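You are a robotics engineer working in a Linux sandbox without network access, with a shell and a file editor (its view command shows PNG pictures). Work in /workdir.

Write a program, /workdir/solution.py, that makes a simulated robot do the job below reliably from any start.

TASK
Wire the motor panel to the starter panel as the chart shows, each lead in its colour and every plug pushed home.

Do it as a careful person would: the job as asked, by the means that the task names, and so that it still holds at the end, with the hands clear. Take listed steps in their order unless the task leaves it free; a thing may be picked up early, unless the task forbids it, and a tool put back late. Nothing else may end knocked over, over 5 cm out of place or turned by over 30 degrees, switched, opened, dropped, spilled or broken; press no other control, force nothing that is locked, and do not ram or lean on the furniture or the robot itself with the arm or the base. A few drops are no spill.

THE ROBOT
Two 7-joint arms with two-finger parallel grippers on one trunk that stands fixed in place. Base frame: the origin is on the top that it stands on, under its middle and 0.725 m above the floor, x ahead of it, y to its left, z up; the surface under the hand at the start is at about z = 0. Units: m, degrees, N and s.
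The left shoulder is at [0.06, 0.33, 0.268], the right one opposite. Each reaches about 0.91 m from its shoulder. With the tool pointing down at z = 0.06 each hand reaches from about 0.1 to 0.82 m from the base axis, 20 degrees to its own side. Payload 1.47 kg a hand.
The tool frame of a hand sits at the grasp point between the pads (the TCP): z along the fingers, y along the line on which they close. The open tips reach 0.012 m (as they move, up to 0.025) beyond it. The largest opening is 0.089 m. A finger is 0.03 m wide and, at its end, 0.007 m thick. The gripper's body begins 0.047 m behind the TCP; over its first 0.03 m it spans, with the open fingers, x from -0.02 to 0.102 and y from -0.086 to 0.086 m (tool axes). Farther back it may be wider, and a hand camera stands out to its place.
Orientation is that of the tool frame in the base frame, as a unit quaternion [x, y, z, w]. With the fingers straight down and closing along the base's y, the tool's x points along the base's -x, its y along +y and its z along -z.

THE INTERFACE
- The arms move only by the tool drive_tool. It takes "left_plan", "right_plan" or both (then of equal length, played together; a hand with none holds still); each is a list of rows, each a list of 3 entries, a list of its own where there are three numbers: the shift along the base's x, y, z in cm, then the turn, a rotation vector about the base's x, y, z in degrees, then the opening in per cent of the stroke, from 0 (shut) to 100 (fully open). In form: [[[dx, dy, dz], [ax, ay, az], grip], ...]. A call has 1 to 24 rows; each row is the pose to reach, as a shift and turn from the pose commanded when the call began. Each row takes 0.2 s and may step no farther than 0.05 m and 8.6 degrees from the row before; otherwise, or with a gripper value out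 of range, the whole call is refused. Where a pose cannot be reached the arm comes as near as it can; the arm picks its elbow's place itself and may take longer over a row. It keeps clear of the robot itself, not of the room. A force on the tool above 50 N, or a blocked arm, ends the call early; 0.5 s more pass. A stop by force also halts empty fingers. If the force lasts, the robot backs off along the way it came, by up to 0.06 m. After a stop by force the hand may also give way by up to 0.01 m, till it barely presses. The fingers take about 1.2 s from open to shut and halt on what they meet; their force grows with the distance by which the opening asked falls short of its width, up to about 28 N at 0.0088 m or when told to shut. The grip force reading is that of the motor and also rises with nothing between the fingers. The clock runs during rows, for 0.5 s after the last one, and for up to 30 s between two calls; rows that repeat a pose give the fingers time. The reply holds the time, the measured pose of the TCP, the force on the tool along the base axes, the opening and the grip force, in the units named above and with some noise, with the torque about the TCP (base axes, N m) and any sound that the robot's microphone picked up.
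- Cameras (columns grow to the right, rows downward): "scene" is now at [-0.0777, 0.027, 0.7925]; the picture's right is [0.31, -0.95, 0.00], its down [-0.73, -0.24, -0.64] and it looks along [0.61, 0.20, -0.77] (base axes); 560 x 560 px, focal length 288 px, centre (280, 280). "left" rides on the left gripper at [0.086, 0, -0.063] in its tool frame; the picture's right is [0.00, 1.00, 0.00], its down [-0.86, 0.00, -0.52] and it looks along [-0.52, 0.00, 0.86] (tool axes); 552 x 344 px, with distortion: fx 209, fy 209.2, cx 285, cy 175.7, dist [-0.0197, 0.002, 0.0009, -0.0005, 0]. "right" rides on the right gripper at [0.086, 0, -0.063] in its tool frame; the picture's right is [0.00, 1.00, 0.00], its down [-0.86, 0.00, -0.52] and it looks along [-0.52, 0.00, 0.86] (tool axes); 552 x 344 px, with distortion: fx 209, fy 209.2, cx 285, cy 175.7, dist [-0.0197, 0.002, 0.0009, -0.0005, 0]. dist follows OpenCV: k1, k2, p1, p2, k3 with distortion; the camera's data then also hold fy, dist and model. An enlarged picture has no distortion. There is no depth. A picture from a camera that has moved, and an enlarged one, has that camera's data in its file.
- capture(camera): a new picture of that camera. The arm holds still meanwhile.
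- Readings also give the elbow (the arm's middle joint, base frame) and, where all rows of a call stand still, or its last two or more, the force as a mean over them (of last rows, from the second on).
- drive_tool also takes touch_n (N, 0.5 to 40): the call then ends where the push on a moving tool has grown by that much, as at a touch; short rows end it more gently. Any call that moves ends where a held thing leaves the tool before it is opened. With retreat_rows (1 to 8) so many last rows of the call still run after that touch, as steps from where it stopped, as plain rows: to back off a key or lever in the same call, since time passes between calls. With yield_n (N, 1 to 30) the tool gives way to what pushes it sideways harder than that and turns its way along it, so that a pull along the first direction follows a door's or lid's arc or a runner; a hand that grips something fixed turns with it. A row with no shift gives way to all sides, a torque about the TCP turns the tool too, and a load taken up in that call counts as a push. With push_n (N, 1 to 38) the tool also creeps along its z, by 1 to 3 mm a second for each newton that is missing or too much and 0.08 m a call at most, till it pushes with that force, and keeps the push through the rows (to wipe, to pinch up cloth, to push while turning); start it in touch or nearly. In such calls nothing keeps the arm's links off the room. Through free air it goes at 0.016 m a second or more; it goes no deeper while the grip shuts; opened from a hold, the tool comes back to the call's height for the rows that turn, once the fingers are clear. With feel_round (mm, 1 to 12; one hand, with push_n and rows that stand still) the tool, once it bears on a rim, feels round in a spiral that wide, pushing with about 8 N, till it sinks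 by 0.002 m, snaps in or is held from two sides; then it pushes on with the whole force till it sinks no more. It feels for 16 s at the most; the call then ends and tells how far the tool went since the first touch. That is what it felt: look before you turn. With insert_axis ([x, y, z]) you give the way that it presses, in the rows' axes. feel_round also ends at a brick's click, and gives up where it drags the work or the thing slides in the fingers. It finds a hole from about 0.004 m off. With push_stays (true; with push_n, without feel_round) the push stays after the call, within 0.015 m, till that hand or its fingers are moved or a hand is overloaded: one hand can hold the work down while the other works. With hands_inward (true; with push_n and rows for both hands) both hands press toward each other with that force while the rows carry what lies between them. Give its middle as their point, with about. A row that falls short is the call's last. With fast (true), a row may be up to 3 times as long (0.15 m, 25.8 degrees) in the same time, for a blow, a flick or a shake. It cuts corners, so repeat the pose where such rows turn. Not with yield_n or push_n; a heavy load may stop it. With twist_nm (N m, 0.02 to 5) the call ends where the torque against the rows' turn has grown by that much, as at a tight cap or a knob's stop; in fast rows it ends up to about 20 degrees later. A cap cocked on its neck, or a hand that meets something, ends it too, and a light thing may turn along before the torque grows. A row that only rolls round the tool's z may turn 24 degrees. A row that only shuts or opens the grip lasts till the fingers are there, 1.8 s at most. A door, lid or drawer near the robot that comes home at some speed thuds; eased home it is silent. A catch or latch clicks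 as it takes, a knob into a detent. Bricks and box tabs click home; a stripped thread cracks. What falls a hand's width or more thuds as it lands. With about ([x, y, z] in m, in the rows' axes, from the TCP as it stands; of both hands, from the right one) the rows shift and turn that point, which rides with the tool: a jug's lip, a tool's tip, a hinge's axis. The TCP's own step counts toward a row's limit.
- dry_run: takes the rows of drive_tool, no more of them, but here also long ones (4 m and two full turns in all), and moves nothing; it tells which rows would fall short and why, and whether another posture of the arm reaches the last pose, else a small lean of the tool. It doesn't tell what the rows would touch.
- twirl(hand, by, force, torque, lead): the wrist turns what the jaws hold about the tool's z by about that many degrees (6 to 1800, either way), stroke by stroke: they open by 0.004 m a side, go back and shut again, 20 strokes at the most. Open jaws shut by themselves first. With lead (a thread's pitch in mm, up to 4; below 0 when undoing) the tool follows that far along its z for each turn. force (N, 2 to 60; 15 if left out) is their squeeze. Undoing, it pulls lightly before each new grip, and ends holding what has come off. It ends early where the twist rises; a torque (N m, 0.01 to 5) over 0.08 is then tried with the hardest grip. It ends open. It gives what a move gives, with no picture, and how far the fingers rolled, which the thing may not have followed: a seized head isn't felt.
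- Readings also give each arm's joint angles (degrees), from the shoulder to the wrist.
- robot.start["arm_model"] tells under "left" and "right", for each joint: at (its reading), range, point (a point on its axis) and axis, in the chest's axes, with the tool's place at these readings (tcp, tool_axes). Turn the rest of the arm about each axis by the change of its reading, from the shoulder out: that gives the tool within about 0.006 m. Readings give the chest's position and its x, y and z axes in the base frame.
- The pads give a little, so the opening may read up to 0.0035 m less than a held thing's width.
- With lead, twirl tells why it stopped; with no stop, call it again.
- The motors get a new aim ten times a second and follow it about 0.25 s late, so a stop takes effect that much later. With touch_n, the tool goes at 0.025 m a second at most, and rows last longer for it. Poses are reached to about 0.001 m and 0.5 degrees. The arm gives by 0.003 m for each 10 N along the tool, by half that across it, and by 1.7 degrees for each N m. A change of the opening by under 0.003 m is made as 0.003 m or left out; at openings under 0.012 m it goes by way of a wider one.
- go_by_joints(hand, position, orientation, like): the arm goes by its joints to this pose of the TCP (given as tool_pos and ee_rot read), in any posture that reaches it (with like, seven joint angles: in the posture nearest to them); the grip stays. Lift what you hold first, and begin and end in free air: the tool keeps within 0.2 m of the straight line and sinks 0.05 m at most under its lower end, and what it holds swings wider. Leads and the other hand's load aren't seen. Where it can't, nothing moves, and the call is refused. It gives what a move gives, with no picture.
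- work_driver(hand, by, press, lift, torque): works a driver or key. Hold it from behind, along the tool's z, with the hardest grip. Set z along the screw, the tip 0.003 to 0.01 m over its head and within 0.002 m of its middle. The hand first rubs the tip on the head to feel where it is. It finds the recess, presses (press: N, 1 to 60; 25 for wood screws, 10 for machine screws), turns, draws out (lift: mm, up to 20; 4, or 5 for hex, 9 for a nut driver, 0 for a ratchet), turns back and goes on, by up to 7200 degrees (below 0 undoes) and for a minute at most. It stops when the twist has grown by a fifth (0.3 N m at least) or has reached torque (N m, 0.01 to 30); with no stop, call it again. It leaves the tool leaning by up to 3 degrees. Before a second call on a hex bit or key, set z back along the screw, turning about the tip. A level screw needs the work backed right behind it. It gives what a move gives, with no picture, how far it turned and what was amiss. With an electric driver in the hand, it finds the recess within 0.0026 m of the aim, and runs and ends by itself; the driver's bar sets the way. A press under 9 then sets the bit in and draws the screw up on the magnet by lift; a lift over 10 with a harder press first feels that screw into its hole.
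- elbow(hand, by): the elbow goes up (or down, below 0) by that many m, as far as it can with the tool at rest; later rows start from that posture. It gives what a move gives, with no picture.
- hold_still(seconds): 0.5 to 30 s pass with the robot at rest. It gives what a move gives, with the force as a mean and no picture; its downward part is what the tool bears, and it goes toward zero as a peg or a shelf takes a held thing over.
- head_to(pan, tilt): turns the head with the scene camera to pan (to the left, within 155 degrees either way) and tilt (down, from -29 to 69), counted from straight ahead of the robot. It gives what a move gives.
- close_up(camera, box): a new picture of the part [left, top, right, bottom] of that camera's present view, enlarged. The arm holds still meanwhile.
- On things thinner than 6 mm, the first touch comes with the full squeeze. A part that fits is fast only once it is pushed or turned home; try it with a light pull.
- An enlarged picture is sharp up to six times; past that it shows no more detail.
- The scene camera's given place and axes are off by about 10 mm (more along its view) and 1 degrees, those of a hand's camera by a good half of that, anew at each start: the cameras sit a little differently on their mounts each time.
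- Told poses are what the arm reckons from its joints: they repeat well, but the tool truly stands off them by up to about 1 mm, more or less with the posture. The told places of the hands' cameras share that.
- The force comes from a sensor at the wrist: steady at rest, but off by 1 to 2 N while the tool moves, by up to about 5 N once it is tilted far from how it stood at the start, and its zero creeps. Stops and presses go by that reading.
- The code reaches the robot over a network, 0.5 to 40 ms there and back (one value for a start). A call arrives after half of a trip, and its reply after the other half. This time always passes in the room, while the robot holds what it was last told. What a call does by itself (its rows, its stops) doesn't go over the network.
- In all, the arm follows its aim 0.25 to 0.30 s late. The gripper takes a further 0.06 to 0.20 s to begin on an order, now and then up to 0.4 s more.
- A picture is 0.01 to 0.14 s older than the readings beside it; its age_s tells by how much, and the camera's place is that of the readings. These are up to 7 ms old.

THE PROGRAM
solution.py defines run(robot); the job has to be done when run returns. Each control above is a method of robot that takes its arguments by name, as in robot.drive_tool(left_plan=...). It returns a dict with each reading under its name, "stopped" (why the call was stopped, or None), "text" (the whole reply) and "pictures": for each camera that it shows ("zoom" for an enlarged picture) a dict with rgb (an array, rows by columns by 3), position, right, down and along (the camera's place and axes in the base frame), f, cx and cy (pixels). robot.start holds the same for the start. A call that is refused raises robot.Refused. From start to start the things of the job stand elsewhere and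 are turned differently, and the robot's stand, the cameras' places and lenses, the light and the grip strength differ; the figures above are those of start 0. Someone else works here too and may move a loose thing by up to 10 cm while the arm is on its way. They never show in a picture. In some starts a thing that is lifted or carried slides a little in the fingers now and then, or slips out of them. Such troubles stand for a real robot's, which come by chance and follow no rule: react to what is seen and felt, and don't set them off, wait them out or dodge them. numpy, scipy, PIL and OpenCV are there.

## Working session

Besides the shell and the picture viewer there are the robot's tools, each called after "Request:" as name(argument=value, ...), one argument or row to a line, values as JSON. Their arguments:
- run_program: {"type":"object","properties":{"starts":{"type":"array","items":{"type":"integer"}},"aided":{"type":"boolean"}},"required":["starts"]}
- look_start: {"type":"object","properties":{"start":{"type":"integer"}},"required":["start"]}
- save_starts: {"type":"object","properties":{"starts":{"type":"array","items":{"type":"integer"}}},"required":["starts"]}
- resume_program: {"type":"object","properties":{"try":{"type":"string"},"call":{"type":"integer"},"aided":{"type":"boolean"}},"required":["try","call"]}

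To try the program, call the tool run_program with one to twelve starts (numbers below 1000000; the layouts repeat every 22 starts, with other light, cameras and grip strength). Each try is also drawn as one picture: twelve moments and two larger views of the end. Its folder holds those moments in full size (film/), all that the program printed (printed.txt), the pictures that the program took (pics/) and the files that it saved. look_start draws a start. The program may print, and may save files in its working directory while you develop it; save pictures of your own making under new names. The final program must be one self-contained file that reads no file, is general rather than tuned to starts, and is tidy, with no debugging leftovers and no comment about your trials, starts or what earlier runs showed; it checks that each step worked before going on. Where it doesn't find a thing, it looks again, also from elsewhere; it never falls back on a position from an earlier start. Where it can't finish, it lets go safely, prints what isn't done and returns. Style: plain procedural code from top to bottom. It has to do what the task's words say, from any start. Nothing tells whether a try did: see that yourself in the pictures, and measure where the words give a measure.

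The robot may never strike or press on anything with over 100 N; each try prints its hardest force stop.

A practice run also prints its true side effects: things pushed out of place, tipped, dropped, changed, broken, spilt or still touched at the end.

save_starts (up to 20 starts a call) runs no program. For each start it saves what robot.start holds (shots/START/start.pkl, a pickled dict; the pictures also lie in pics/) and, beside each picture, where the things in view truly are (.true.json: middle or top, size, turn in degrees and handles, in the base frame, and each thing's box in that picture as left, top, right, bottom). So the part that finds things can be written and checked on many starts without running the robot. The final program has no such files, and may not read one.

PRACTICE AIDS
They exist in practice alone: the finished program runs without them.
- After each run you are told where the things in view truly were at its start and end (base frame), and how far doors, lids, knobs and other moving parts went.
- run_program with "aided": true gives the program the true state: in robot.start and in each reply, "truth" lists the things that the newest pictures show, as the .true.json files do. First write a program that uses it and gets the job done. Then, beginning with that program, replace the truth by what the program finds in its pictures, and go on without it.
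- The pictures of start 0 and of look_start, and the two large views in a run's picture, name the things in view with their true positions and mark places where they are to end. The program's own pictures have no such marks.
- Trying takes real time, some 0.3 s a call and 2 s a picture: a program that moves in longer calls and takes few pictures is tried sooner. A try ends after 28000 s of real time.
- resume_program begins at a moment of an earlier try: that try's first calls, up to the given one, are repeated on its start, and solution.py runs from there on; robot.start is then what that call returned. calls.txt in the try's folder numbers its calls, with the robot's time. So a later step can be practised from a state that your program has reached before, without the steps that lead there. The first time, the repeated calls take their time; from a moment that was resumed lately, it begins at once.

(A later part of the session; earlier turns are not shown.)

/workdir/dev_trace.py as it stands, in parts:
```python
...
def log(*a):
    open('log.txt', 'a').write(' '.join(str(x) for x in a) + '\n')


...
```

```bash
cd /workdir; cat src/p7_work.py
```

```text
# ---------------------------------------------------------------- handling leads

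def holds_plug(job):
    return 0.0105 < job['now']['left_gripper_width'] < 0.0152


def holds_anything(job):
    return job['opening'] == SHUT and job['now']['left_gripper_width'] > 0.0012


def let_go(job):
    """Opens the fingers a little and draws the hand up."""
    set_opening(job, AJAR)
    move(job, tool_at(job) - 0.025 * attitude(job['angles']).apply(UP), touch_n=8)
    reach_to(job, np.r_[tool_at(job)[:2], max(CARRY_Z, tool_at(job)[2])], job['angles'][0])


def come_down(job, position, angles):
    """Brings the hand down along its fingers to a pose, or till it touches; tells whether it got near."""
    axis = attitude(angles).apply(UP)
    guarded = 0.07 if room(job, position) < ROOM else 0.024
    if move(job, position - 0.072 * axis, angles) and (guarded > 0.05 or move(job, position - guarded * axis)):
        move(job, position, touch_n=4)
    return np.linalg.norm(tool_at(job) - position) < 0.008


def sight_plug(job, plug, position, angles, aside):
    """Looks closely at a plug from behind it and so far to its side; returns it as it shows there, or None."""
    if not move(job, position + attitude(angles).apply([-0.02, aside, FINGER_TIP - CARRY_Z]), angles, AJAR):
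        return None
    left = 170 - round(1000 * aside)
    view = table_view(camera(look(job, (left, 48, left + 230, 192)), job['mount']), job['panels'], plug['at'], 0.065, 0.065, 0.0006)
    near = [seen for seen in find_plugs(view, plug['colour'], np.degrees(plug['yaw']) + np.arange(-20, 21, 10))
            if np.linalg.norm(seen['at'] - plug['at']) < 0.015]
    log('   near', [(p['at'][:2].round(4), round(np.degrees(p['yaw']), 1), round(p['score'], 2), round(clutter([view], p), 2)) for p in near])
    return dict(near[0], eye=view['from'], cluttered=clutter([view], near[0]) > 0.03) if near and near[0]['score'] > 0.62 else None


def plug_line(behind, beside):
    """A plug's middle and the way its pin points, from two sightings: its cord may hold it tilted or off the table."""
    level = plug_axes(behind['yaw'])[0]
    if beside:
        first, second = (np.cross(seen['at'] - seen['eye'], plug_axes(seen['yaw'])[0]) for seen in (behind, beside))
        ray, axis = behind['at'] - behind['eye'], unit(np.cross(first, second))
        middle = behind['eye'] + ray * (second @ (beside['eye'] - behind['eye'])) / (second @ ray)
        log('   stereo', round(1e3 * middle[2], 1), round(np.degrees(np.arcsin(axis[2] * np.sign(axis @ level)))))
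        if abs(axis[2]) < 0.7 and PLUG_Z + 0.0015 < middle[2] < 0.035:
            return middle, axis * np.sign(axis @ level)
    return behind['at'], level


def take_plug(job, plug):
    """Looks closely at a plug and grips it square to its axis; tells whether it is held. Notes how deep in the fingers it sits."""
    position, angles = grip_pose(job, grip_point(plug), plug['yaw'])
    aside = np.copysign(0.11, (job['sockets'][5] + [0, STRIP, 0] - position) @ plug_axes(plug['yaw'])[1])
    beside, behind = (sight_plug(job, plug, position, angles, shift) for shift in (aside, 0))
    if not behind:
        return False
    middle, axis = plug_line(behind, beside)
    point, tilt = middle - GRIP_BACK * axis, np.arcsin(axis[2])
    pitch = np.degrees(tilt) if grip_pose(job, point, behind['yaw'], [np.degrees(tilt)]) else 0
    angles = (angles[0] + np.degrees(np.arcsin(np.sin(behind['yaw'] - plug['yaw']))), pitch, 0)
    down = attitude(angles).apply(UP)
    for approach, height in zip((come_down, move), (0.005, 0.007) if behind['cluttered'] else (0.0018, 0.006)):
        past = min(PLUG_Z - 0.0018, (point[2] - height - 0.015 * np.linalg.norm(down[:2])) / -down[2])
        if not approach(job, point + (past - FINGER_TIP) * down, angles):
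            break
        set_opening(job, SHUT)
        if holds_plug(job) and not (behind['cluttered'] and job['now']['left_gripper_width'] > 0.0138):
            job['depth'] = (point - tool_at(job)) @ down
            return True
        set_opening(job, AJAR)
    let_go(job)
    return False


def take_cord(job, pinch):
    """Pinches a cord that lies on the table or hangs just over its edge; tells whether it is held."""
    position, angles = pinch['pose']
    axis = attitude(angles).apply(UP)
    if move(job, position - 0.14 * axis, angles, NARROW) and come_down(job, position - 0.001 * UP, angles):
        if not job['now']['stopped']:
            move(job, position - 0.02 * UP, touch_n=3)
        set_opening(job, SHUT)
        if holds_anything(job) and job['now']['left_gripper_width'] < 0.006:
            return True
    let_go(job)
    return False


def lift_lead(job, height, yaw, over, count):
    """Lifts the held lead till it hangs free and carries it over a point of the table; tells whether it is still held."""
    (x, y, _), first_yaw = tool_at(job), job['angles'][0]
    taut = np.array([x, y, height - 0.195])
    clear = np.array([min(x, job['sockets'][13, 0]), min(y, over[1]), height])
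    there = np.r_[over[:2], height]
    return (reach_to(job, np.r_[x, y, max(0.1, tool_at(job)[2])], first_yaw) and reach_to(job, taut, first_yaw)
            and glide(job, [taut + 0.1 * UP, clear], least_lean(clear, first_yaw), count) and holds_anything(job)
            and glide(job, [there], least_lean(there, yaw), count) and holds_anything(job))


def put_down(job, place, yaw):
    """Sets what may be held down on the table at this place and lets go."""
    if job['opening'] == SHUT:
        reach_to(job, np.r_[tool_at(job)[:2], max(CARRY_Z, tool_at(job)[2])], job['angles'][0])
        reach_to(job, np.r_[place[:2], CARRY_Z], yaw)
        come_down(job, np.r_[place[:2], FINGER_TIP + 0.007], job['angles'])
    let_go(job)


def fetch(job, step):
    """Takes a lead by its cord and brings its plugs to a place in the strip, with the cord's loop lying away from the panels."""
    job['misses'].append(step['point'])
    if not take_cord(job, step):
        return
    job['fetched'] = step['colour']
    origin, place, (yaw, pitch, _) = step['origin'], step['place'], job['angles']
    slack, way = step['point'] - origin, np.array([0, 1.0, 0]) if step['carry'] else unit(place - origin)
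    swing = np.arctan2(np.cross(slack, way)[2], slack @ way)
    end, last_yaw = place + step['length'] * way + 0.03 * UP, np.clip(yaw + np.degrees(swing), -255, 70)
    if step['carry']:
        job['misses'].append(place)
        over = place - 0.045 * way
        lift_lead(job, HANG_BY_CORD, last_yaw, over, 12)
        glide(job, [over + 0.21 * UP, over + 0.14 * way + 0.21 * UP, end + 0.08 * UP, end], least_lean(end + 0.06 * UP, last_yaw))
    else:
        for share in np.linspace(0, 1, 2 + int(abs(swing) / 0.5)):
            move(job, origin + Rot.from_rotvec(share * swing * UP).apply(slack) + 0.03 * UP, (yaw + share * (last_yaw - yaw), pitch, 0))
        reach_to(job, end, last_yaw)
    move(job, tool_at(job) - 0.025 * UP, touch_n=3)
    let_go(job)


# ---------------------------------------------------------------- plugging in

def way_out(job, socket):
    return panel_axes(job['panels'][socket // 7])[1]


def socket_pose(job, socket, out):
    """The hand's place and angles that hold a plug in line with a socket, the fingers so far out from the panel."""
    return job['sockets'][socket] + out * way_out(job, socket) + job['depth'] * UP, (np.degrees(job['panels'][socket // 7][3]), 0, 0)


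def grip_at_socket(job, socket, out):
    """Shuts the fingers so far in front of a socket, coming from above unless they are at it; tells whether they hold anything."""
    job['depth'] = FINGER_TIP + 0.0018 - PLUG_Z
    position, angles = socket_pose(job, socket, out)
    if job['opening'] == SHUT:
        set_opening(job, AJAR)
        move(job, position, angles, touch_n=8)
    elif not (move(job, np.r_[position[:2], CARRY_Z], angles, AJAR) and come_down(job, position, angles)):
        return False
    set_opening(job, SHUT)
    return holds_anything(job)


def find_hole(job, socket):
    """Feels for a socket's hole with the held plug's pin, and sets the hand straight again; tells whether the pin is in."""
    out = way_out(job, socket)
    before, angles = socket_pose(job, socket, BEFORE_SOCKET)
    for width in (4, 9):
        if not (move(job, before, angles, touch_n=8) and holds_plug(job)):
            break
        look(job, (205, 215, 365, 315))
        nudge(job, (0, 0, 0), 3, push_n=12, insert_axis=(-out).tolist(), feel_round=width)
        if 'snap' in job['sounds']:
            return True
        if 'sank' in str(job['now']['stopped']) and -out @ job['now'].get('the left tool went since the first touch', out) > 0.0053:
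            pin = np.array([-GRIP_BACK - BODY_FRONT - 0.008, 0, job['depth']])
            move(job, tool_at(job) + Rot.from_quat(job['now']['left_ee_rot']).apply(pin) - attitude(angles).apply(pin), angles)
            return True
        log('! no hole')
        move(job, tool_at(job) + 0.025 * out, angles)
    return False


def push(job, socket):
    """Pushes along a socket's axis, harder step by step, then eases off; tells whether the plug has snapped home.

    The arm bends aside under a push, which would jam the pin, so each step shifts the hand to take off the side load."""
    out, slant, aside = way_out(job, socket), np.zeros(3), np.zeros(3)
    for force in PUSHES:
        if 'snap' in job['sounds'] or not nudge(job, GIVE * force * slant, 5, push_n=force, insert_axis=(-out).tolist()):
            break
        aside += GIVE * force * slant
        slant = (force_on_tool(job) - (force_on_tool(job) @ out) * out) / force
    nudge(job, 1.5 * GIVE * force_on_tool(job) - aside, 2)
    for _ in range(3):
        if np.linalg.norm(force_on_tool(job)) > 3:
            nudge(job, GIVE * force_on_tool(job), 2)
    return heard(job, 'snap')


def pull_out(job, socket, out):
    """Grips the plug in a socket and draws it out; tells whether it is held."""
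    if not (grip_at_socket(job, socket, out) and holds_plug(job)):
        let_go(job)
        return False
    move(job, tool_at(job) + 0.03 * way_out(job, socket))
    if heard(job, 'pop') or holds_plug(job):
        job['seated'].discard(socket)
    return holds_plug(job)


def insert(job, socket):
    """Puts the held plug into a socket and lets go once it has snapped home; tells whether it has."""
    heard(job, 'snap')
    above, angles = socket_pose(job, socket, BEFORE_SOCKET + 0.006)
    move(job, above + 0.02 * UP, angles)
    for _ in range(2):
        if not find_hole(job, socket):
            break
        if push(job, socket) or (log('! by neck') or grip_at_socket(job, socket, BY_NECK) and push(job, socket)):
            job['seated'].add(socket)
            let_go(job)
            return True
        log('! pull out')
        if not pull_out(job, socket, HALF_HOME):
            break
    return False


def wire(job, step):
    """Takes a plug, from the table or out of a socket, and plugs it in; a first plug's lead is laid out on the way."""
    socket, colour = step['socket'], step['colour']
    if 'unplug' in step:
        job['unplugged'].append(colour)
        job['hangs'][colour][1] += np.clip(0.6 * step['missed by'], -0.03, 0.03)
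        if not pull_out(job, step['unplug'], HOME):
            check_socket(job, step['unplug'])
            return
        move(job, tool_at(job) + [0, 0.05, 0.08])
    elif take_plug(job, step['plug']):
        job['hangs'][colour][0] = -0.02 * handedness(step['plug'])
    else:
        job['misses'].append(grip_point(step['plug']))
        return
    front, angles = socket_pose(job, socket, BEFORE_SOCKET + 0.016)
    front[2] = CARRY_Z
    if 'landing' in step:
        job['misses'].append(step['landing'])
        over = step['landing'] * [1, 1, 0] - job['hangs'][colour]
        bend = over + [0.22 + job['hangs'][colour][0], 0, 0.26]
        fallback = (step['landing'] + [0.22, -0.02, 0], 55)
        log('! lay', 15, handedness(step['plug']) if 'plug' in step else 0, job['hangs'][colour][:2].round(3))
        arrived = lift_lead(job, HANG_BY_PLUG, 15, over, 24)
        if arrived:
            note(job, job['robot'].hold_still(seconds=16))
            look(job, (165, 0, 405, 150))
            arrived = glide(job, [over + 0.38 * UP, bend], least_lean(bend, 15)) and move(job, front, angles)
    else:
        fallback = (grip_point(step['plug']), job['angles'][0])
        arrived = move(job, np.r_[tool_at(job)[:2], CARRY_Z]) and move(job, front, angles)
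    if not (arrived and holds_plug(job) and insert(job, socket)):
        log('! not inserted')
        job['misses'].append(fallback[0])
        put_down(job, *fallback)


def check_socket(job, socket):
    """Feels whether a socket still has its plug, and pushes that plug home again."""
    log('! check', socket)
    if grip_at_socket(job, socket, HALF_HOME) and holds_plug(job):
        push(job, socket)
    elif job['opening'] == SHUT and not holds_anything(job):
        job['seated'].discard(socket)
    let_go(job)


def run(robot):
    job = {'robot': robot, 'now': robot.start, 'opening': OPEN, 'angles': np.zeros(3), 'mount': np.zeros(6), 'sounds': set(),
           'seated': set(), 'misses': [], 'unplugged': [], 'fetched': None,
           'hangs': {colour: np.array([0, 0.07, 0]) for colour in COLOURS}}
    if not restore(job):
        park_right_hand(robot)
        if not (find_panels(job) and measure_panels(job) and read_wiring(job)):
            print('Nothing is wired: the panels or the chart could not be made out.')
            return
    for _ in range(STEPS):
        keep(job)
        step = next_step(job) if open_leads(job) else None
        if step is None:
            break
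        log('STEP', {k: (v['colour'], v['at'][:2].round(3), round(np.degrees(v['yaw']))) if k == 'plug' else v[1][:2] if k == 'pose' else v[:2].round(3) if isinstance(v, np.ndarray) else v for k, v in step.items() if k != 'length' and (k != 'colour' or 'plug' not in step)})
        (wire if 'socket' in step else fetch)(job, step)
        if heard(job, 'pop'):
            for socket in sorted(job['seated']):
                check_socket(job, socket)
    keep(job)
    reach_to(job, np.r_[tool_at(job)[0], 0.2, 0.3], 0)
    print('Not wired: ' + ', '.join(open_leads(job)) + '.' if open_leads(job) else 'All seven leads are wired.')
    print('seated', len(job['seated']), job['now']['clock'])
```

```bash
cd /workdir; cat src/p6_plan.py; cat dev_trace.py
```

```text
# ---------------------------------------------------------------- what lies where

def empty_sockets(job, colour):
    return [n for n in job['wiring'][colour] if n not in job['seated']]


def open_leads(job):
    return [colour for colour in COLOURS if empty_sockets(job, colour)]


def look_down(job, place, pitch, box):
    """The hand's camera, taken to this place and looking down."""
    angles = least_lean(place - attitude((0, pitch, 10)).apply(CAMERA_IN_TOOL), 0, pitch)
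    position = place - attitude(angles).apply(CAMERA_IN_TOOL)
    if abs(job['now']['left_joint angles'][2]) > 60 or not move(job, position, angles, OPEN):
        log('! posture', job['now']['left_joint angles'][2])
        free = np.array([np.clip(tool_at(job)[0], 0.4, 0.6), 0.25, 0.33])
        move(job, free, opening=OPEN)
        go_by_joints(job, free, (0, 0, 0))
        move(job, position, angles)
    return camera(look(job, box), job['mount'])


def view_table(job, x, out, z):
    """A view of the table from above x, so far out from the panels and so high."""
    y = job['sockets'][:, 1].mean() + out
    cam = look_down(job, np.array([x, y, z]), -16, (105, 0, 465, 224))
    middle = [x + z * cam['axes'][2, 0] / 2, y - 0.01, PLUG_Z]
    return table_view(cam, job['panels'], middle, 0.6 * z, 0.53 * z, 0.0026 * z)


def in_socket(job, view, plug):
    """Whether a plug in a table view is one that sits in a socket, and is only seen against the table."""
    eye = view['from']
    behind = eye + (job['sockets'][list(job['wiring'][plug['colour']])] + [0, 0.025, 0] - eye) * eye[2] / (eye[2] - SOCKET_Z)
    return in_footprint(behind, plug['at'], 0, 0.08, 0.034)


def survey(job, colours, places, at_least):
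    """Looks at the table from these places till the loose plugs of these leads are found; returns the views and the plugs."""
    views, found = [], {colour: [] for colour in colours}
    for place in places:
        views.append(view_table(job, *place))
        for colour in colours:
            seen = [plug for plug in find_plugs(views[-1], colour) if plug['score'] > 0.5 and not in_socket(job, views[-1], plug)]
            found[colour] = distinct(found[colour] + seen)[:len(empty_sockets(job, colour))]
        if len(views) >= at_least and all(plugs and plugs[0]['score'] > 0.7 for plugs in found.values()):
            break
    plugs = [dict(plug, **follow_cord(views, plug)) for plugs in found.values() for plug in plugs]
    return views, [plug for plug in plugs if plug['shows'][:HALF_CORD].mean() > 0.35 or plug['score'] > 0.8]


# ---------------------------------------------------------------- what to do next

def grip_point(plug):
    return plug['at'] - GRIP_BACK * plug_axes(plug['yaw'])[0]


def handedness(plug):
    """A cord keeps its bend: 1 if it turns left on its way from this plug, -1 if it turns right."""
    return 1 if plug['headings'][HALF_CORD] > plug['headings'][0] else -1


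def outline(plugs):
    """Points along these plugs and their halves of the cords."""
    lines = [[plug['at'] + np.outer(np.linspace(PLUG_REAR, PIN_TIP, 9), plug_axes(plug['yaw'])[0]), plug['cord'][:HALF_CORD + 1]]
             for plug in plugs]
    return np.vstack([[[9, 9, 0]], *(part for line in lines for part in line)])


def in_footprint(points, middle, yaw, length, width):
    """Whether any of these points lies in a box round a point of the table."""
    return bool((np.abs((points - middle) @ plug_axes(yaw).T) < [length / 2, width / 2]).all(1).any())


def room(job, point):
    """How far a point lies outside the arcs of the wired leads."""
    arcs = [arc for colour, arc in job['arcs'].items() if not empty_sockets(job, colour)]
    return min((-cv2.pointPolygonTest(arc, (1000 * point[:2]).tolist(), True) / 1000 for arc in arcs), default=1)


def clutter(views, plug):
    """How much lies where the fingers come down beside a plug."""
    sides = np.outer([-1, 1], np.linspace(0.0105, 0.02, 6)).ravel()
    points = grip_point(plug) + np.array(list(product(np.linspace(-0.016, 0.016, 17), sides))) @ plug_axes(plug['yaw'])
    return views_at(views, [view['solid'] for view in views], points).mean()


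def hits_panel(panel, points):
    along, out = ((points - panel[:3]) @ np.transpose(panel_axes(panel))).T
    return np.any((np.abs(along) < PANEL_HALF + 0.004) & (out < 0.004) & (out > -PANEL_DEPTH - 0.004) & (points[:, 2] < PANEL_TOP + 0.004))


def grip_pose(job, point, yaw, pitches=(0,)):
    """The hand's place and angles with its fingertips on a point of the table; None if the arm or the panels do not allow it."""
    hand = [*product(np.linspace(-0.03, 0.04, 5), np.linspace(-0.066, 0.066, 7), (-0.047, -0.085)),
            *product((0.07, 0.102), (-0.025, 0.025), (-0.047,)), *product((-0.02, 0.02), (-0.03, 0.03), (0,)),
            *((0.056 * np.cos(turn), 0.056 * np.sin(turn), -0.079) for turn in np.radians(range(0, 360, 10)))]
    for pitch in pitches:
        angles = ((np.degrees(yaw) + 265) % 360 - 265, pitch, 0)
        turn = attitude(angles)
        position = point * [1, 1, 0] - turn.apply([0.011 * np.sign(pitch), 0, FINGER_TIP])
        body = position + turn.apply(hand)
        if (all(in_reach(position - back * turn.apply(UP), turn) for back in (0, 0.12)) and body[:, 2].min() > 0.006
                and not any(hits_panel(panel, body) for panel in job['panels'])):
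            return position, angles
    return None


def common_trouble(job, point):
    """What counts against a grip at a point: wired cords close by, and grips that failed there."""
    return 12 * ramp(ROOM - room(job, point), 0, 0.02) + 3 * sum(np.linalg.norm(point - miss) < 0.012 for miss in job['misses'])


def plug_trouble(job, views, plugs, plug):
    """How hard a plug is to take: 0 if it lies free."""
    point = grip_point(plug)
    if grip_pose(job, point, plug['yaw']) is None:
        return 50
    crowded = any(in_footprint(outline([other])[1:8], point, plug['yaw'], 0.04, 0.049) for other in plugs if other is not plug)
    return common_trouble(job, point) + 10 * clutter(views, plug) + 10 * crowded + 12 * ramp(-plug['score'], -0.74, -0.62)


def pinches(job, plugs, plug):
    """Places on a plug's cord where it could be pinched, each with how hard that is; the cord's middle is best."""
    others = outline([other for other in plugs if other['colour'] != plug['colour']])
    for n in range(7, HALF_CORD + 3):
        point = plug['cord'][[n - 2, n, n, n + 2]].mean(0)
        yaw = plug['headings'][n - 1:n + 3].mean() + handedness(plug) * np.pi / 2
        pose = grip_pose(job, point, yaw, sorted(range(-50, 51, 5), key=abs))
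        if pose and room(job, point) > 0.012 and plug['shows'][n - 1:n + 2].mean() > 0.4:
            crowded = 8 * in_footprint(others, point, yaw, 0.036, 0.025) + 2 * in_footprint(others, point, yaw, 0.04, 0.04)
            awkward = 2 * np.log1p(abs(n - HALF_CORD) / 4) + abs(pose[1][1]) / 20 + 3 * ramp(point[1] - job['strip'], 0.11, 0.16)
            yield (common_trouble(job, point) + crowded + awkward,
                   {'point': point, 'pose': pose, 'length': CORD_STEP * (0.93 * n + 3.6), 'carry': n > HALF_CORD - 4})


def free_places(job, plugs, plug):
    """Places in the strip where a lead's plugs could lie in reach, each with how unfit it is."""
    others = outline([other for other in plugs if other['colour'] != plug['colour']])
    for x in np.linspace(*job['sockets'][[2, 12], 0], 20):
        place = np.array([x, job['strip'] - 0.012, PLUG_Z])
        crowded = ramp(0.1 - np.linalg.norm(others - place, axis=1).min(), 0, 0.05)
        tried = sum(np.linalg.norm(place - miss) < 0.03 for miss in job['misses'])
        yield 3 * crowded + 2 * ramp(-room(job, place), -0.08, -0.04) + abs(x - plug['at'][0]) + tried, place


def fetches(job, plugs, plug):
    """Ways to bring a plug to the strip, with their costs: its lead is carried there, or dragged if it is under wired cords."""
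    buried = any(room(job, each['at']) < 0.02 for each in plugs if each['colour'] == plug['colour'])
    unfit, free = cheapest(free_places(job, plugs, plug))
    near = np.array([np.clip(plug['at'][0], *job['sockets'][[2, 12], 0]), max(plug['at'][1], free[1]), PLUG_Z])
    for trouble, pinch in pinches(job, plugs, plug):
        step = dict(pinch, colour=plug['colour'], origin=plug['at'])
        if pinch['carry'] and not buried:
            yield trouble + unfit, dict(step, place=free)
        elif np.linalg.norm(near - plug['at']) > 0.025:
            yield trouble + 3 * (not buried), dict(step, place=near, carry=False)


def landing_places(job, plugs, colour):
    """Places in the strip for the hanging end of a lead that is in its starter socket, each with how unfit it is."""
    others = outline([other for other in plugs if other['colour'] != colour])
    for span in np.arange(0.13, 0.245, 0.01):
        place = np.array([job['sockets'][job['wiring'][colour][1], 0] - span, job['strip'], PLUG_Z])
        if job['sockets'][0, 0] + 0.06 < place[0] < job['sockets'][13, 0] - 0.17:
            crowded = ramp(0.065 - np.linalg.norm(others - place - [GRIP_BACK, 0, 0], axis=1).min(), 0, 0.05)
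            tried = sum(np.linalg.norm(place - miss) < 0.015 for miss in job['misses'])
            yield 4 * crowded + 10 * abs(span - 0.21) + tried, place


def cheapest(choices):
    return min(choices, key=lambda choice: choice[0], default=(np.inf, None))


def ways_forward(job, views, plugs, colour):
    """The steps that would advance a lead, each with its cost."""
    own, empty = [plug for plug in plugs if plug['colour'] == colour], empty_sockets(job, colour)
    starter = job['wiring'][colour][1]
    cost, landing = cheapest(landing_places(job, plugs, colour))
    if len(empty) == 1:
        seated, = set(job['wiring'][colour]) - set(empty)
        missed_by = own[0]['at'][1] - landing[1] if own and own[0]['score'] > 0.7 else 0.05
        again = (6 + 2 * job['unplugged'].count(colour),
                 {'unplug': seated, 'colour': colour, 'socket': starter, 'landing': landing, 'missed by': missed_by})
        return [(plug_trouble(job, views, plugs, plug), {'plug': plug, 'colour': colour, 'socket': empty[0]}) for plug in own] + [again]
    under = any(lies_under(views, plug, other) for plug in own for other in plugs if other['colour'] != colour)
    ways = []
    for plug in own:
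        base = cost + 3.5 * under + 3 * abs(plug['at'][0] - job['sockets'][4, 0])
        ways.append((base + plug_trouble(job, views, plugs, plug) - 4 * (colour == job['fetched']),
                     {'plug': plug, 'colour': colour, 'socket': starter, 'landing': landing}))
        ways += [(base + 3 + trouble, step) for trouble, step in fetches(job, plugs, plug)]
    return ways


def next_step(job):
    """Looks at the table and chooses what to do, finishing a begun lead first; None if nothing can be done."""
    near, far = job['sockets'][[0, 13], 0]
    begun = [colour for colour in open_leads(job) if len(empty_sockets(job, colour)) == 1 and job['unplugged'].count(colour) < 4][:1]
    wide = sorted([(near + 0.01, 0.166, 0.47), (far - 0.07, 0.166, 0.47)], key=lambda place: abs(place[0] - tool_at(job)[0]))
    close = [((near + far) / 2, 0.17, 0.33), (far + 0.01, 0.13, 0.32), (near - 0.06, 0.08, 0.33)]
    searches = [(open_leads(job), wide + close, 2, 10), (open_leads(job), close + wide, 5, 20)]
    if begun:
        searches.insert(0, (begun, [(job['sockets'][job['wiring'][begun[0]][1], 0] - 0.18, 0.17, 0.36)], 1, 1.5))
    for colours, places, at_least, limit in searches:
        views, plugs = survey(job, colours, places, at_least)
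        ways = [way for colour in begun or colours for way in ways_forward(job, views, plugs, colour)]
        log('survey', len(views), *('\n      %s %s yaw %.0f s%.2f/%.2f t%.1f' % (p['colour'], p['at'][:2].round(3), np.degrees(p['yaw']), p['score'], p['shows'][:HALF_CORD].mean(), plug_trouble(job, views, plugs, p)) for p in plugs))
        log('   plan', [(round(c, 1), 'UN' if 'unplug' in s else s['colour'].upper() if 'plug' in s else s['colour']) for c, s in sorted(ways, key=lambda w: w[0])][:14])
        cost, step = cheapest(ways)
        if cost < limit:
            return step
    return None


import os, pickle
STEPS = int(open('/workdir/steps.txt').read())


def log(*a):
    open('log.txt', 'a').write(' '.join(str(x) for x in a) + '\n')


def trace(job):
    r = job['now']
    extra = [l[:130] for l in r['text'].split('\n') if not l.startswith(('left_', 'right_', 'chest', 'head pan', 'clock', 'left joints', 'right joints', 'hardest', 'stops so'))]
    log('      ', r['clock'], r['left_tool_pos'], np.round(read_angles(job, job['angles'][0])), 'F', r['left_contact_force'], 'w', r['left_gripper_width'], extra or '', 'J', [round(a) for a in r.get('left_joint angles', [])])


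def keep(job):
    pickle.dump({k: v for k, v in job.items() if k not in ('robot', 'now')}, open('job_%07.1f.pkl' % job['now']['clock'], 'wb'))


def restore(job):
    if job['now']['clock'] < 5:
        return False
    import glob
    run = open('/workdir/resume.txt').read().strip()
    f = min(glob.glob(f'/workdir/runs/{run}/job_*.pkl'), key=lambda f: abs(float(f[-11:-4]) - job['now']['clock']))
    job.update(pickle.load(open(f, 'rb')))
    log('restored', f)
    return True


np.set_printoptions(precision=4, suppress=True, linewidth=170, legacy='1.25')
```

```bash
cd /workdir; cat src/p4_move.py src/p5_start.py
```

```text
# ---------------------------------------------------------------- moving the left hand

def attitude(angles):
    """The tool pointing down with its camera toward +y, leant toward -y (pitch) and +x (roll), then turned (yaw)."""
    yaw, pitch, roll = angles
    return Rot.from_euler('xyz', [-pitch, -roll, yaw], degrees=True) * Rot.from_matrix([[0, 1, 0], [1, 0, 0], [0, 0, -1]])


def tool_at(job):
    return np.array(job['now']['left_tool_pos'])


def force_on_tool(job):
    return np.array(job['now']['left_contact_force'])


def note(job, reply):
    """Keeps a call's readings and the sounds that came with them."""
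    job['now'] = reply
    job['sounds'] |= {sound for sound in ('snap', 'pop') if sound in str(reply.get('heard'))}
    trace(job)


def heard(job, sound):
    """Whether a sound has come since it was last asked about."""
    came = sound in job['sounds']
    job['sounds'].discard(sound)
    return came


def drive(job, rows, **options):
    """Plays rows on the left arm; tells whether they ran to their end."""
    note(job, job['robot'].drive_tool(left_plan=rows, **options))
    return not job['now']['stopped']


def nudge(job, shift, count, **options):
    """Shifts the commanded pose a little and holds it for so many rows."""
    return drive(job, [[(100 * np.array(shift)).tolist(), [0, 0, 0], job['opening']]] * count, **options)


def set_opening(job, opening):
    job['opening'] = opening
    nudge(job, (0, 0, 0), 1)


def rows_to(job, points, angles, shares):
    """Rows for these shares of the way to the last point; points before it bend the way toward them."""
    back, rows = Rot.from_quat(job['now']['left_ee_rot']).inv(), []
    for share in shares:
        shifts = np.vstack([tool_at(job), points]) - tool_at(job)
        while len(shifts) > 1:
            shifts = shifts[:-1] + share * np.diff(shifts, axis=0)
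        turn = attitude(job['angles'] + share * np.subtract(angles, job['angles'])) * back
        rows.append([(100 * shifts[0]).tolist(), turn.as_rotvec(degrees=True).tolist(), job['opening']])
    return rows


def read_angles(job, yaw_near):
    """The tool's yaw, pitch and roll, with the yaw counted within half a turn of the given one."""
    turn = Rot.from_quat(job['now']['left_ee_rot']) * attitude((0, 0, 0)).inv()
    pitch, roll, yaw = turn.as_euler('xyz', degrees=True) * [-1, -1, 1]
    return np.array([yaw_near + (yaw - yaw_near + 180) % 360 - 180, pitch, roll])


def move(job, position, angles=None, opening=None, **options):
    """Moves the tool in a straight line; tells whether it arrived."""
    angles = job['angles'] if angles is None else np.array(angles, float)
    job['opening'] = job['opening'] if opening is None else opening
    share = 0
    while share < 1:
        job['angles'] = read_angles(job, job['angles'][0])
        count = int(max(np.linalg.norm(position - tool_at(job)) / 0.04, np.abs(angles - job['angles']).sum() / 7.5)) + 1
        shares = np.arange(1, min(count, 22) + 1) / count
        share, aim = shares[-1], job['angles'] + shares[-1] * (angles - job['angles'])
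        arrived = drive(job, rows_to(job, position, angles, shares), **options)
        job['angles'] = read_angles(job, (aim[0] + job['angles'][0]) / 2)
        if not arrived or np.abs(job['angles'] - aim).max() > 4:
            return False
    job['angles'] = angles
    return np.linalg.norm(tool_at(job) - position) < 0.005


def glide(job, points, angles, count=24):
    """Moves the tool along a curve so gently that a hanging lead does not swing; tells whether it arrived."""
    job['angles'] = read_angles(job, job['angles'][0])
    rows = rows_to(job, points, angles, (1 - np.cos(np.linspace(0, np.pi, count + 1)[1:])) / 2)
    steps = np.linalg.norm(np.diff([row[:2] for row in rows], axis=0), axis=2).max(0)
    if steps[0] > 4.9 or steps[1] > 8.4:
        return move(job, points[-1], angles)
    arrived = drive(job, rows)
    job['angles'] = read_angles(job, (angles[0] + job['angles'][0]) / 2)
    return arrived and np.linalg.norm(tool_at(job) - points[-1]) < 0.02


def go_by_joints(job, position, angles):
    """Takes the empty hand to a pose with the arm in its usual posture."""
    try:
        note(job, job['robot'].go_by_joints(hand='left', position=list(position), orientation=attitude(angles).as_quat().tolist(),
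                                            like=POSTURE))
        job['angles'] = np.array(angles, float)
    except job['robot'].Refused as refusal:
        log('! refused', refusal)


def look(job, box=None):
    """A picture of the left hand's camera, whole or a part of it enlarged."""
    if box is None:
        return job['robot'].capture(camera='left')['pictures']['left']
    return job['robot'].close_up(camera='left', box=list(box))['pictures']['zoom']


def aim_camera(job, target, angles, distance, below):
    """Moves the camera to where it sees a point from that far, so many degrees below the picture's middle."""
    slant = np.radians(31 + below)
    seen_at = CAMERA_IN_TOOL + distance * np.array([-np.sin(slant), 0, np.cos(slant)])
    return move(job, target - attitude(angles).apply(seen_at), angles)


def in_reach(position, turn):
    """Whether the wrist is neither too near the shoulder nor too far from it, with the tool in this pose."""
    axis = turn.apply(UP)
    arm = position - 0.247 * axis - SHOULDER
    return 0.156 < np.linalg.norm(arm - 0.076 * unit(arm - (arm @ axis) * axis)) < 0.64


def least_lean(position, yaw=0, pitch=0):
    """The angles that reach a point with the tool leaning least toward +x."""
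    choices = [(yaw, pitch + lean * np.sin(np.radians(yaw)), lean * np.cos(np.radians(yaw))) for lean in range(0, 60, 5)]
    return next((angles for angles in choices if in_reach(position + [0.01, 0, 0.01], attitude(angles))), choices[-1])


def reach_to(job, position, yaw):
    """Moves the tool to a point, as upright as the arm allows; tells whether it arrived."""
    return move(job, position, least_lean(position, yaw))


# ---------------------------------------------------------------- getting ready

def park_right_hand(robot):
    shift = np.array([0.48, -0.14, 0.48]) - robot.start['right_tool_pos']
    count = min(int(np.linalg.norm(shift) / 0.04) + 1, 24)
    robot.drive_tool(right_plan=[[(100 * shift * k / count).tolist(), [0, 0, 0], OPEN] for k in range(1, count + 1)])


def find_panels(job):
    """Looks for the two rows of sockets; tells whether they were found."""
    go_by_joints(job, [0.5, 0.21, 0.25], (0, 35, 0))
    for x, y, pitch, distance in ((0.5, 0.07, 35, 0.32), (0.5, 0.07, 45, 0.29), (0.44, 0.1, 35, 0.36), (0.56, 0.04, 35, 0.36)):
        aim_camera(job, np.array([x, y, SOCKET_Z]), (0, pitch, 0), distance, -15)
        rows = find_socket_rows(camera(look(job), job['mount']))
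        if len(rows) == 2:
            job['panels'] = [np.r_[row[3], np.arctan2(*(row[6] - row[0])[1::-1]), np.linalg.norm(row[6] - row[0]) / 6] for row in rows]
            return True
    return False


def measure_panels(job):
    """Measures the sockets' places from several sides and takes the pictures of their labels."""
    pics, fronts = [], {}
    for extra in (0, 0.03):
        for n, yaw, pitch, below in ((0, 0, 50, -20), (0, -28, 30, -10), (0, 0, 5, 8), (1, 0, 5, 8), (1, 28, 30, -10), (1, 0, 50, -20)):
            aim_camera(job, job['panels'][n][:3], (yaw, pitch, 0), 0.22 + extra, below)
            pics.append(look(job))
            if pitch == 50:
                fronts[n] = look(job, (145, 20, 425, 196))
        job['mount'], job['panels'], count, error = calibrate(pics, job['panels'], job['mount'])
        log(job['mount'].tolist(), [p.tolist() for p in job['panels']], count, error)
        if count >= 35 and error < 0.25:
            job['sockets'] = np.vstack([panel_sockets(panel) for panel in job['panels']])
            job['strip'] = job['sockets'][:, 1].mean() + STRIP
            job['labels'] = [label for n in (0, 1) for label in socket_labels(camera(fronts[n], job['mount']), job['panels'][n])]
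            return True
    return False


def read_wiring(job):
    """Reads the chart behind the panels, and works out the line that each cord will take once it is wired."""
    for yaw, pitch, distance, half in ((10, 59, 0.43, 150), (30, 59, 0.43, 150), (20, 45, 0.43, 150), (5, 65, 0.5, 200)):
        aim_camera(job, job['panels'][1][:3] + [0.07, -0.25, 0.165], (yaw, pitch, 0), distance, -8)
        box = (285 - half, round(146 - 0.63 * half), 285 + half, round(146 + 0.63 * half))
        job['wiring'] = read_chart(camera(look(job, box), job['mount']), job['labels'])
        if job['wiring']:
            job['arcs'] = {colour: cord_arc(*job['sockets'][list(pair)]) for colour, pair in job['wiring'].items()}
            return True
    return False


def cord_arc(first, second):
    """The outline, seen from above and in mm, of a lead that hangs between two sockets."""
    half, turn = (second - first) / 2, np.linspace(0, np.pi, 20)[:, None]
    bulge = (0.042 + np.sin(turn) * (0.245 - 1.03 * np.linalg.norm(half))) * unit(np.cross(UP, half))
    return np.float32(1000 * np.vstack([second, first + half + np.cos(turn) * half + bulge, first])[:, :2])
```

```bash
cd /workdir; cat src/p1_cam.py src/p3_leads.py
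```

```text
# ---------------------------------------------------------------- cameras

def unit(v):
    return np.asarray(v, float) / np.linalg.norm(v)


def camera(pic, mount):
    """A picture's camera, corrected by the mount's error (turn and shift in the camera's own axes)."""
    told = np.array([pic['right'], pic['down'], pic['along']], float)
    return {'axes': Rot.from_rotvec(mount[:3]).as_matrix() @ told,
            'at': np.array(pic['position'], float) + mount[3:] @ told,
            'K': np.array([[pic['f'], 0, pic['cx']], [0, pic.get('fy', pic['f']), pic['cy']], [0, 0, 1.0]]),
            'dist': np.array(pic.get('dist', np.zeros(5)), float),
            'rgb': pic['rgb']}


def project(cam, points):
    q = (np.asarray(points, float) - cam['at']) @ cam['axes'].T
    depth = np.maximum(q[..., 2], 1e-4)
    x, y = np.clip(q[..., 0] / depth, -3, 3), np.clip(q[..., 1] / depth, -3, 3)
    k1, k2, p1, p2, k3 = cam['dist']
    r2 = x * x + y * y
    radial = 1 + r2 * (k1 + r2 * (k2 + r2 * k3))
    u = x * radial + 2 * p1 * x * y + p2 * (r2 + 2 * x * x)
    v = y * radial + 2 * p2 * x * y + p1 * (r2 + 2 * y * y)
    K = cam['K']
    return np.stack([K[0, 0] * u + K[0, 2], K[1, 1] * v + K[1, 2]], -1)


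def on_plane(cam, pixels, point, normal):
    """Where the rays through these pixels meet a plane."""
    flat = cv2.undistortPoints(np.reshape(pixels, (-1, 1, 2)).astype(float), cam['K'], cam['dist']).reshape(-1, 2)
    rays = np.c_[flat, np.ones(len(flat))] @ cam['axes']
    hits = cam['at'] + rays * (np.dot(point - cam['at'], normal) / (rays @ normal))[:, None]
    return hits.reshape(np.shape(pixels)[:-1] + (3,))


def grid(corner, across, down, width, height):
    """Points of a plane, one for each pixel of a picture of that plane."""
    return corner + np.arange(width)[None, :, None] * across + np.arange(height)[:, None, None] * down


def sample(cam, points, image=None):
    """The picture (or an image of its size) at these points, and which of them are in view."""
    image = cam['rgb'] if image is None else image
    uv = project(cam, points).astype(np.float32)
    seen = (uv >= 0).all(-1) & (uv[..., 0] <= image.shape[1] - 1) & (uv[..., 1] <= image.shape[0] - 1)
    return cv2.remap(image.astype(np.float32), uv[..., 0], uv[..., 1], cv2.INTER_LINEAR,
                     borderMode=cv2.BORDER_REPLICATE), seen


# ---------------------------------------------------------------- leads on the table

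def ramp(value, low, high):
    return np.clip((value - low) / (high - low), 0, 1)


def panel_corners(panel, margin=0.0):
    along, out = panel_axes(panel)
    foot = panel[:3] * [1, 1, 0]
    return np.array([foot + a * (PANEL_HALF + margin) * along + b * out + c * UP for a in (-1, 1)
                     for b in (margin, -PANEL_DEPTH - margin) for c in (0, PANEL_TOP + margin)])


def colour_shares(ratio):
    """For colours given as ratios to a neutral ground's: how much each belongs to each of the leads' colours."""
    red, green, blue = np.moveaxis(ratio, -1, 0)
    hue = np.degrees(np.arctan2(np.sqrt(3) * (green - blue), 2 * red - green - blue))
    spread, light = np.ptp(ratio, axis=-1), np.log(ratio.mean(-1))
    fullness = spread / ratio.max(-1)
    vivid = ramp(spread, 0.25, 0.5)
    return {'red': vivid * ((hue > -25) & (hue <= 8)),
            'brown': ramp(spread, 0.13, 0.26) * ((hue > 8) & (hue <= 34)),
            'yellow': vivid * ((hue > 34) & (hue <= 80)),
            'green': ramp(spread, 0.2, 0.4) * ((hue > 80) & (hue <= 170)),
            'blue': vivid * ramp(fullness, 0.15, 0.25) * ((hue > -170) & (hue <= -100)),
            'grey': (1 - ramp(fullness, 0.18, 0.26)) * ramp(light + np.clip(blue - red, -0.1, 0.1), 0.17, 0.32),
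            'black': (1 - ramp(spread, 0.13, 0.22)) * ramp(2 * np.clip(np.log(blue / red), 0, 0.1) - light, 0.2, 0.5)}


def table_view(cam, panels, middle, half_x, half_y, step):
    """The level plane round a point seen from straight above, with a map of each lead colour; columns run along +x, rows along -y."""
    corner = np.add(middle, [-half_x, half_y, 0])
    points = grid(corner, np.array([step, 0, 0]), np.array([0, -step, 0]), int(2 * half_x / step), int(2 * half_y / step))
    rgb, seen = sample(cam, points)
    hidden = np.zeros(cam['rgb'].shape[:2], np.uint8)
    for panel in panels:
        cv2.fillConvexPoly(hidden, cv2.convexHull(project(cam, panel_corners(panel, 0.003)).astype(np.int32)), 1)
    seen &= (sample(cam, points, hidden)[0] == 0) & (np.linalg.norm((points - SHOULDER)[..., :2], axis=2) > 0.085)
    logs = np.log(cv2.GaussianBlur(rgb, (0, 0), 0.0005 / step) + 6)
    if seen.sum() < 500:
        seen[:] = False
        tint = np.zeros_like(logs)
    else:
        cast = logs - logs.mean(2, keepdims=True)
        bare = seen & (np.linalg.norm(cast - np.median(cast[seen], 0), axis=2) < 0.14)
        bare = cv2.erode(bare.astype(np.uint8), np.ones((3, 3), np.uint8)) > 0
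        nearest = ndimage.distance_transform_edt(~bare, return_distances=False, return_indices=True)
        shrink = step / 0.002
        small = cv2.resize(rgb[tuple(nearest)], None, fx=shrink, fy=shrink, interpolation=cv2.INTER_AREA)
        ground = cv2.GaussianBlur(cv2.medianBlur(small.astype(np.uint8), 31).astype(np.float32), (0, 0), 1.5)
        tint = logs - np.log(cv2.resize(ground, rgb.shape[1::-1], interpolation=cv2.INTER_LINEAR) + 6)
    maps = {name: (share * seen).astype(np.float32) for name, share in colour_shares(np.exp(tint)).items()}
    solid = sum(maps.values()) - maps['black'] * ramp(tint.mean(2), -0.9, -0.6)
    return {'corner': corner, 'step': step, 'from': cam['at'], 'rgb': rgb, 'light': tint.mean(2) * seen, 'seen': seen, 'maps': maps,
            'solid': np.minimum(solid, 1)}


def plug_axes(yaw):
    """Unit vectors toward a plug's pin and across it; at yaw 0 the pin points along -y."""
    return np.array([[np.sin(yaw), -np.cos(yaw), 0.0], [np.cos(yaw), np.sin(yaw), 0.0]])


def view_at(view, image, points):
    """An image of a table view, read at these points; zero outside it."""
    pixels = ((np.asarray(points)[..., :2] - view['corner'][:2]) * [1, -1] / view['step']).astype(np.float32)
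    return cv2.remap(image.astype(np.float32, copy=False), pixels.reshape(-1, 1, 2), None, cv2.INTER_LINEAR).reshape(pixels.shape[:-1])


def plug_parts():
    """The corners of a plug's cord, neck, body, pin and top face: along its axis, across it and upward."""
    turn = np.radians(np.arange(0, 360, 30))
    ring = np.c_[np.cos(turn), np.sin(turn)]
    square = np.array([(a * u, b * v) for u, v in ((1, 0.68), (0.68, 1)) for a in (-1, 1) for b in (-1, 1)]) * PLUG_WIDTH / 2
    return [np.array([(along, *point) for along, section in sections for point in section]) for sections in (
        ((PLUG_REAR - 0.018, 0.0022 * ring), (PLUG_REAR, 0.0022 * ring)),
        ((PLUG_REAR, 0.0043 * ring), (BODY_REAR, 0.0043 * ring)),
        ((BODY_REAR, 0.75 * square), (BODY_REAR + 0.002, square), (BODY_FRONT, square)),
        ((BODY_FRONT, 0.002 * ring), (PIN_TIP, 0.0018 * ring)),
        ((BODY_REAR + 0.002, square[5::2]), (BODY_FRONT, square[5::2])))]


def plug_picture(view, at, yaw, parts, shades):
    """How a plug would look in a table view if it lay there, with its parts in these shades."""
    half, eye = int(0.052 / view['step']), view['from'] - at
    axes = np.array([*plug_axes(yaw), UP])
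    canvas = np.zeros((4 * half + 2, 4 * half + 2), np.float32)
    for n in (0, 1, 2, 3, 4) if eye @ axes[0] > 0 else (3, 2, 1, 0, 4):
        corners = parts[n] @ axes
        flat = eye[:2] + (corners - eye)[:, :2] * eye[2] / (eye[2] - corners[:, 2:])
        pixels = 2 * (half + 0.25 + flat * [1, -1] / view['step'])
        cv2.fillConvexPoly(canvas, cv2.convexHull(np.int32(16 * pixels)), shades[n], shift=4)
    return cv2.resize(canvas, None, fx=0.5, fy=0.5, interpolation=cv2.INTER_AREA)


def detail(image, step):
    """An image without its grain and without its broad shading."""
    return cv2.GaussianBlur(image, (0, 0), 0.0007 / step) - cv2.GaussianBlur(image, (0, 0), 0.007 / step)


def has_cord(view, plug):
    """How clearly a cord runs on behind a plug."""
    rear = plug['at'] + PLUG_REAR * plug_axes(plug['yaw'])[0]
    rays = [rear - np.outer([0.018, 0.024, 0.03], plug_axes(plug['yaw'] + turn)[0]) for turn in np.linspace(-0.5, 0.5, 17)]
    return view_at(view, view['maps'][plug['colour']], np.array(rays)).mean(1).max()


def find_plugs(view, colour, yaws=EVERY_YAW):
    """The plugs of one colour in a table view, best first; a score near 1 is a full match."""
    maps, step, parts = view['maps'], view['step'], plug_parts()
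    if colour == 'black':
        others = np.minimum(sum(maps[name] for name in COLOURS if name not in ('black', 'grey')), 1)
        image, shades = np.clip(-view['light'], -0.5, 1) * (1 - others), (0.8, 0.6, 0.9, -0.5, 0.3)
    elif colour == 'grey':
        image, shades = maps[colour], (1, 1, 0.6, 0.8, 1)
    else:
        image, shades = maps[colour] - 0.5 * maps['grey'], (1, 1, 1, -0.4, 1)
    reach = int(0.018 / step)
    border = int(0.052 / step) + reach
    image = np.pad(detail(image.astype(np.float32), step), border)
    thick, plugs = cv2.GaussianBlur(maps[colour], (0, 0), 0.004 / step), []
    for _ in range(6):
        _, most, _, (column, row) = cv2.minMaxLoc(thick)
        if most < 0.45:
            break
        cv2.circle(thick, (column, row), int(0.014 / step), 0, -1)
        patch = image[row:row + 2 * border + 1, column:column + 2 * border + 1]
        spot = view['corner'] + np.array([column, -row, 0]) * step

        def match(yaw):
            picture = plug_picture(view, spot, np.radians(yaw), parts, shades)
            pattern = detail(picture, step)
            _, fit, _, place = cv2.minMaxLoc(cv2.matchTemplate(patch, pattern, cv2.TM_CCORR) / np.linalg.norm(pattern))
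            return fit, yaw, place, pattern, picture

        coarse, sightings = max(map(match, yaws), key=lambda fit: fit[0])[1], []
        for way in (coarse, coarse + 180) if yaws is EVERY_YAW else (coarse,):
            _, yaw, (left, top), pattern, picture = max(map(match, way + np.arange(-6, 7, 1.5)), key=lambda fit: fit[0])
            near = cv2.GaussianBlur(np.abs(picture), (0, 0), 0.002 / step) > 0.01
            seen = patch[top:top + len(pattern), left:left + len(pattern)][near]
            sightings.append({'colour': colour, 'at': spot + np.array([left - reach, reach - top, 0]) * step,
                              'yaw': (np.radians(yaw) + np.pi) % (2 * np.pi) - np.pi,
                              'score': seen @ unit(pattern[near]) / (np.linalg.norm(seen) + 1e-6)})
        plugs.append(max(sightings, key=lambda plug: plug['score'] + 0.2 * has_cord(view, plug)))
    return distinct(plugs)


def distinct(plugs):
    """The plugs, best first, without second sightings of the same one."""
    kept = []
    for plug in sorted(plugs, key=lambda plug: -plug['score']):
        if not any((np.abs(plug_axes(other['yaw']) @ (plug['at'] - other['at'])) < [0.04, 0.011]).all() for other in kept):
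            kept.append(plug)
    return kept


def views_at(views, images, points):
    """Images of several table views, each point read in the nearest view that shows it."""
    nearness = [view_at(view, view['seen'], points) / np.linalg.norm(points - view['from'], axis=-1) for view in views]
    return np.choose(np.argmax(nearness, 0), [view_at(view, image, points) for view, image in zip(views, images)])


def follow_cord(views, plug):
    """Points along a plug's cord to a little beyond its middle, the cord's heading at each, and how clearly it shows there."""
    ridges = [np.minimum(detail(view['maps'][plug['colour']], view['step']), 0.6) / 0.6 for view in views]
    turns = np.radians([-24, -15, -8, -3, 0, 3, 8, 15, 24])
    paths = np.array([[plug['at'] + PLUG_REAR * plug_axes(plug['yaw'])[0]]])
    headings, merit = np.array([[plug['yaw'] + np.pi / 2]]), np.zeros(1)
    for _ in range(HALF_CORD + 7):
        heading = (headings[:, -1:] + turns).ravel()
        parent = np.arange(len(heading)) // len(turns)
        step = CORD_STEP * np.c_[np.cos(heading), np.sin(heading), 0 * heading]
        ahead = paths[parent, -1] + step
        merit = (merit[:, None] - 2 * turns ** 2).ravel() + views_at(views, ridges, np.array([ahead, ahead - step / 2])).mean(0)
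        order = np.argsort(-merit)
        cells = np.round(np.c_[ahead[:, :2] / 0.0015, heading / 0.1])[order]
        kept = order[np.sort(np.unique(cells, axis=0, return_index=True)[1])[:200]]
        paths = np.concatenate([paths[parent[kept]], ahead[kept, None]], 1)
        headings, merit = np.c_[headings[parent[kept]], heading[kept]], merit[kept]
    return {'cord': paths[0], 'headings': headings[0], 'shows': np.clip(views_at(views, ridges, paths[0]), 0, 1)}


def lies_under(views, plug, other):
    """Whether the cord of another lead's plug runs over this plug's cord."""
    own, top = (ndimage.zoom(each['cord'][:HALF_CORD + 2], (4, 1), order=1) for each in (plug, other))
    crossing = own[np.linalg.norm(own[:, None] - top, axis=2).min(1) < 0.002]
    if len(crossing) == 0:
        return False
    below, above = (views_at(views, [view['maps'][each['colour']] for view in views], crossing) for each in (plug, other))
    return bool(np.any(above - below > 0.4))
```

```bash
cd /workdir; python - <<'E'
p='src/p7_work.py'; s=open(p).read()
s=s.replace("log('   stereo', round(1e3 * middle[2], 1), round(np.degrees(np.arcsin(axis[2] * np.sign(axis @ level)))))","log('   stereo', '%.1f %.0f' % (1e3 * middle[2], np.degrees(np.arcsin(axis[2] * np.sign(axis @ level)))))")
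open(p,'w').write(s)
E
./build.sh; cd tmp; timeout 500 python mock.py 2 11 2>&1 | tail -30
```

```text
1201 solution.py
<string>:56: RuntimeWarning: invalid value encountered in divide
Not wired: brown, black, grey, red, yellow, green.
seated 2 441.3999999999981
37.08001780509949
Not wired: brown, black, grey, red, yellow, green.
seated 2 322.49999999999886
26.253353595733643
```

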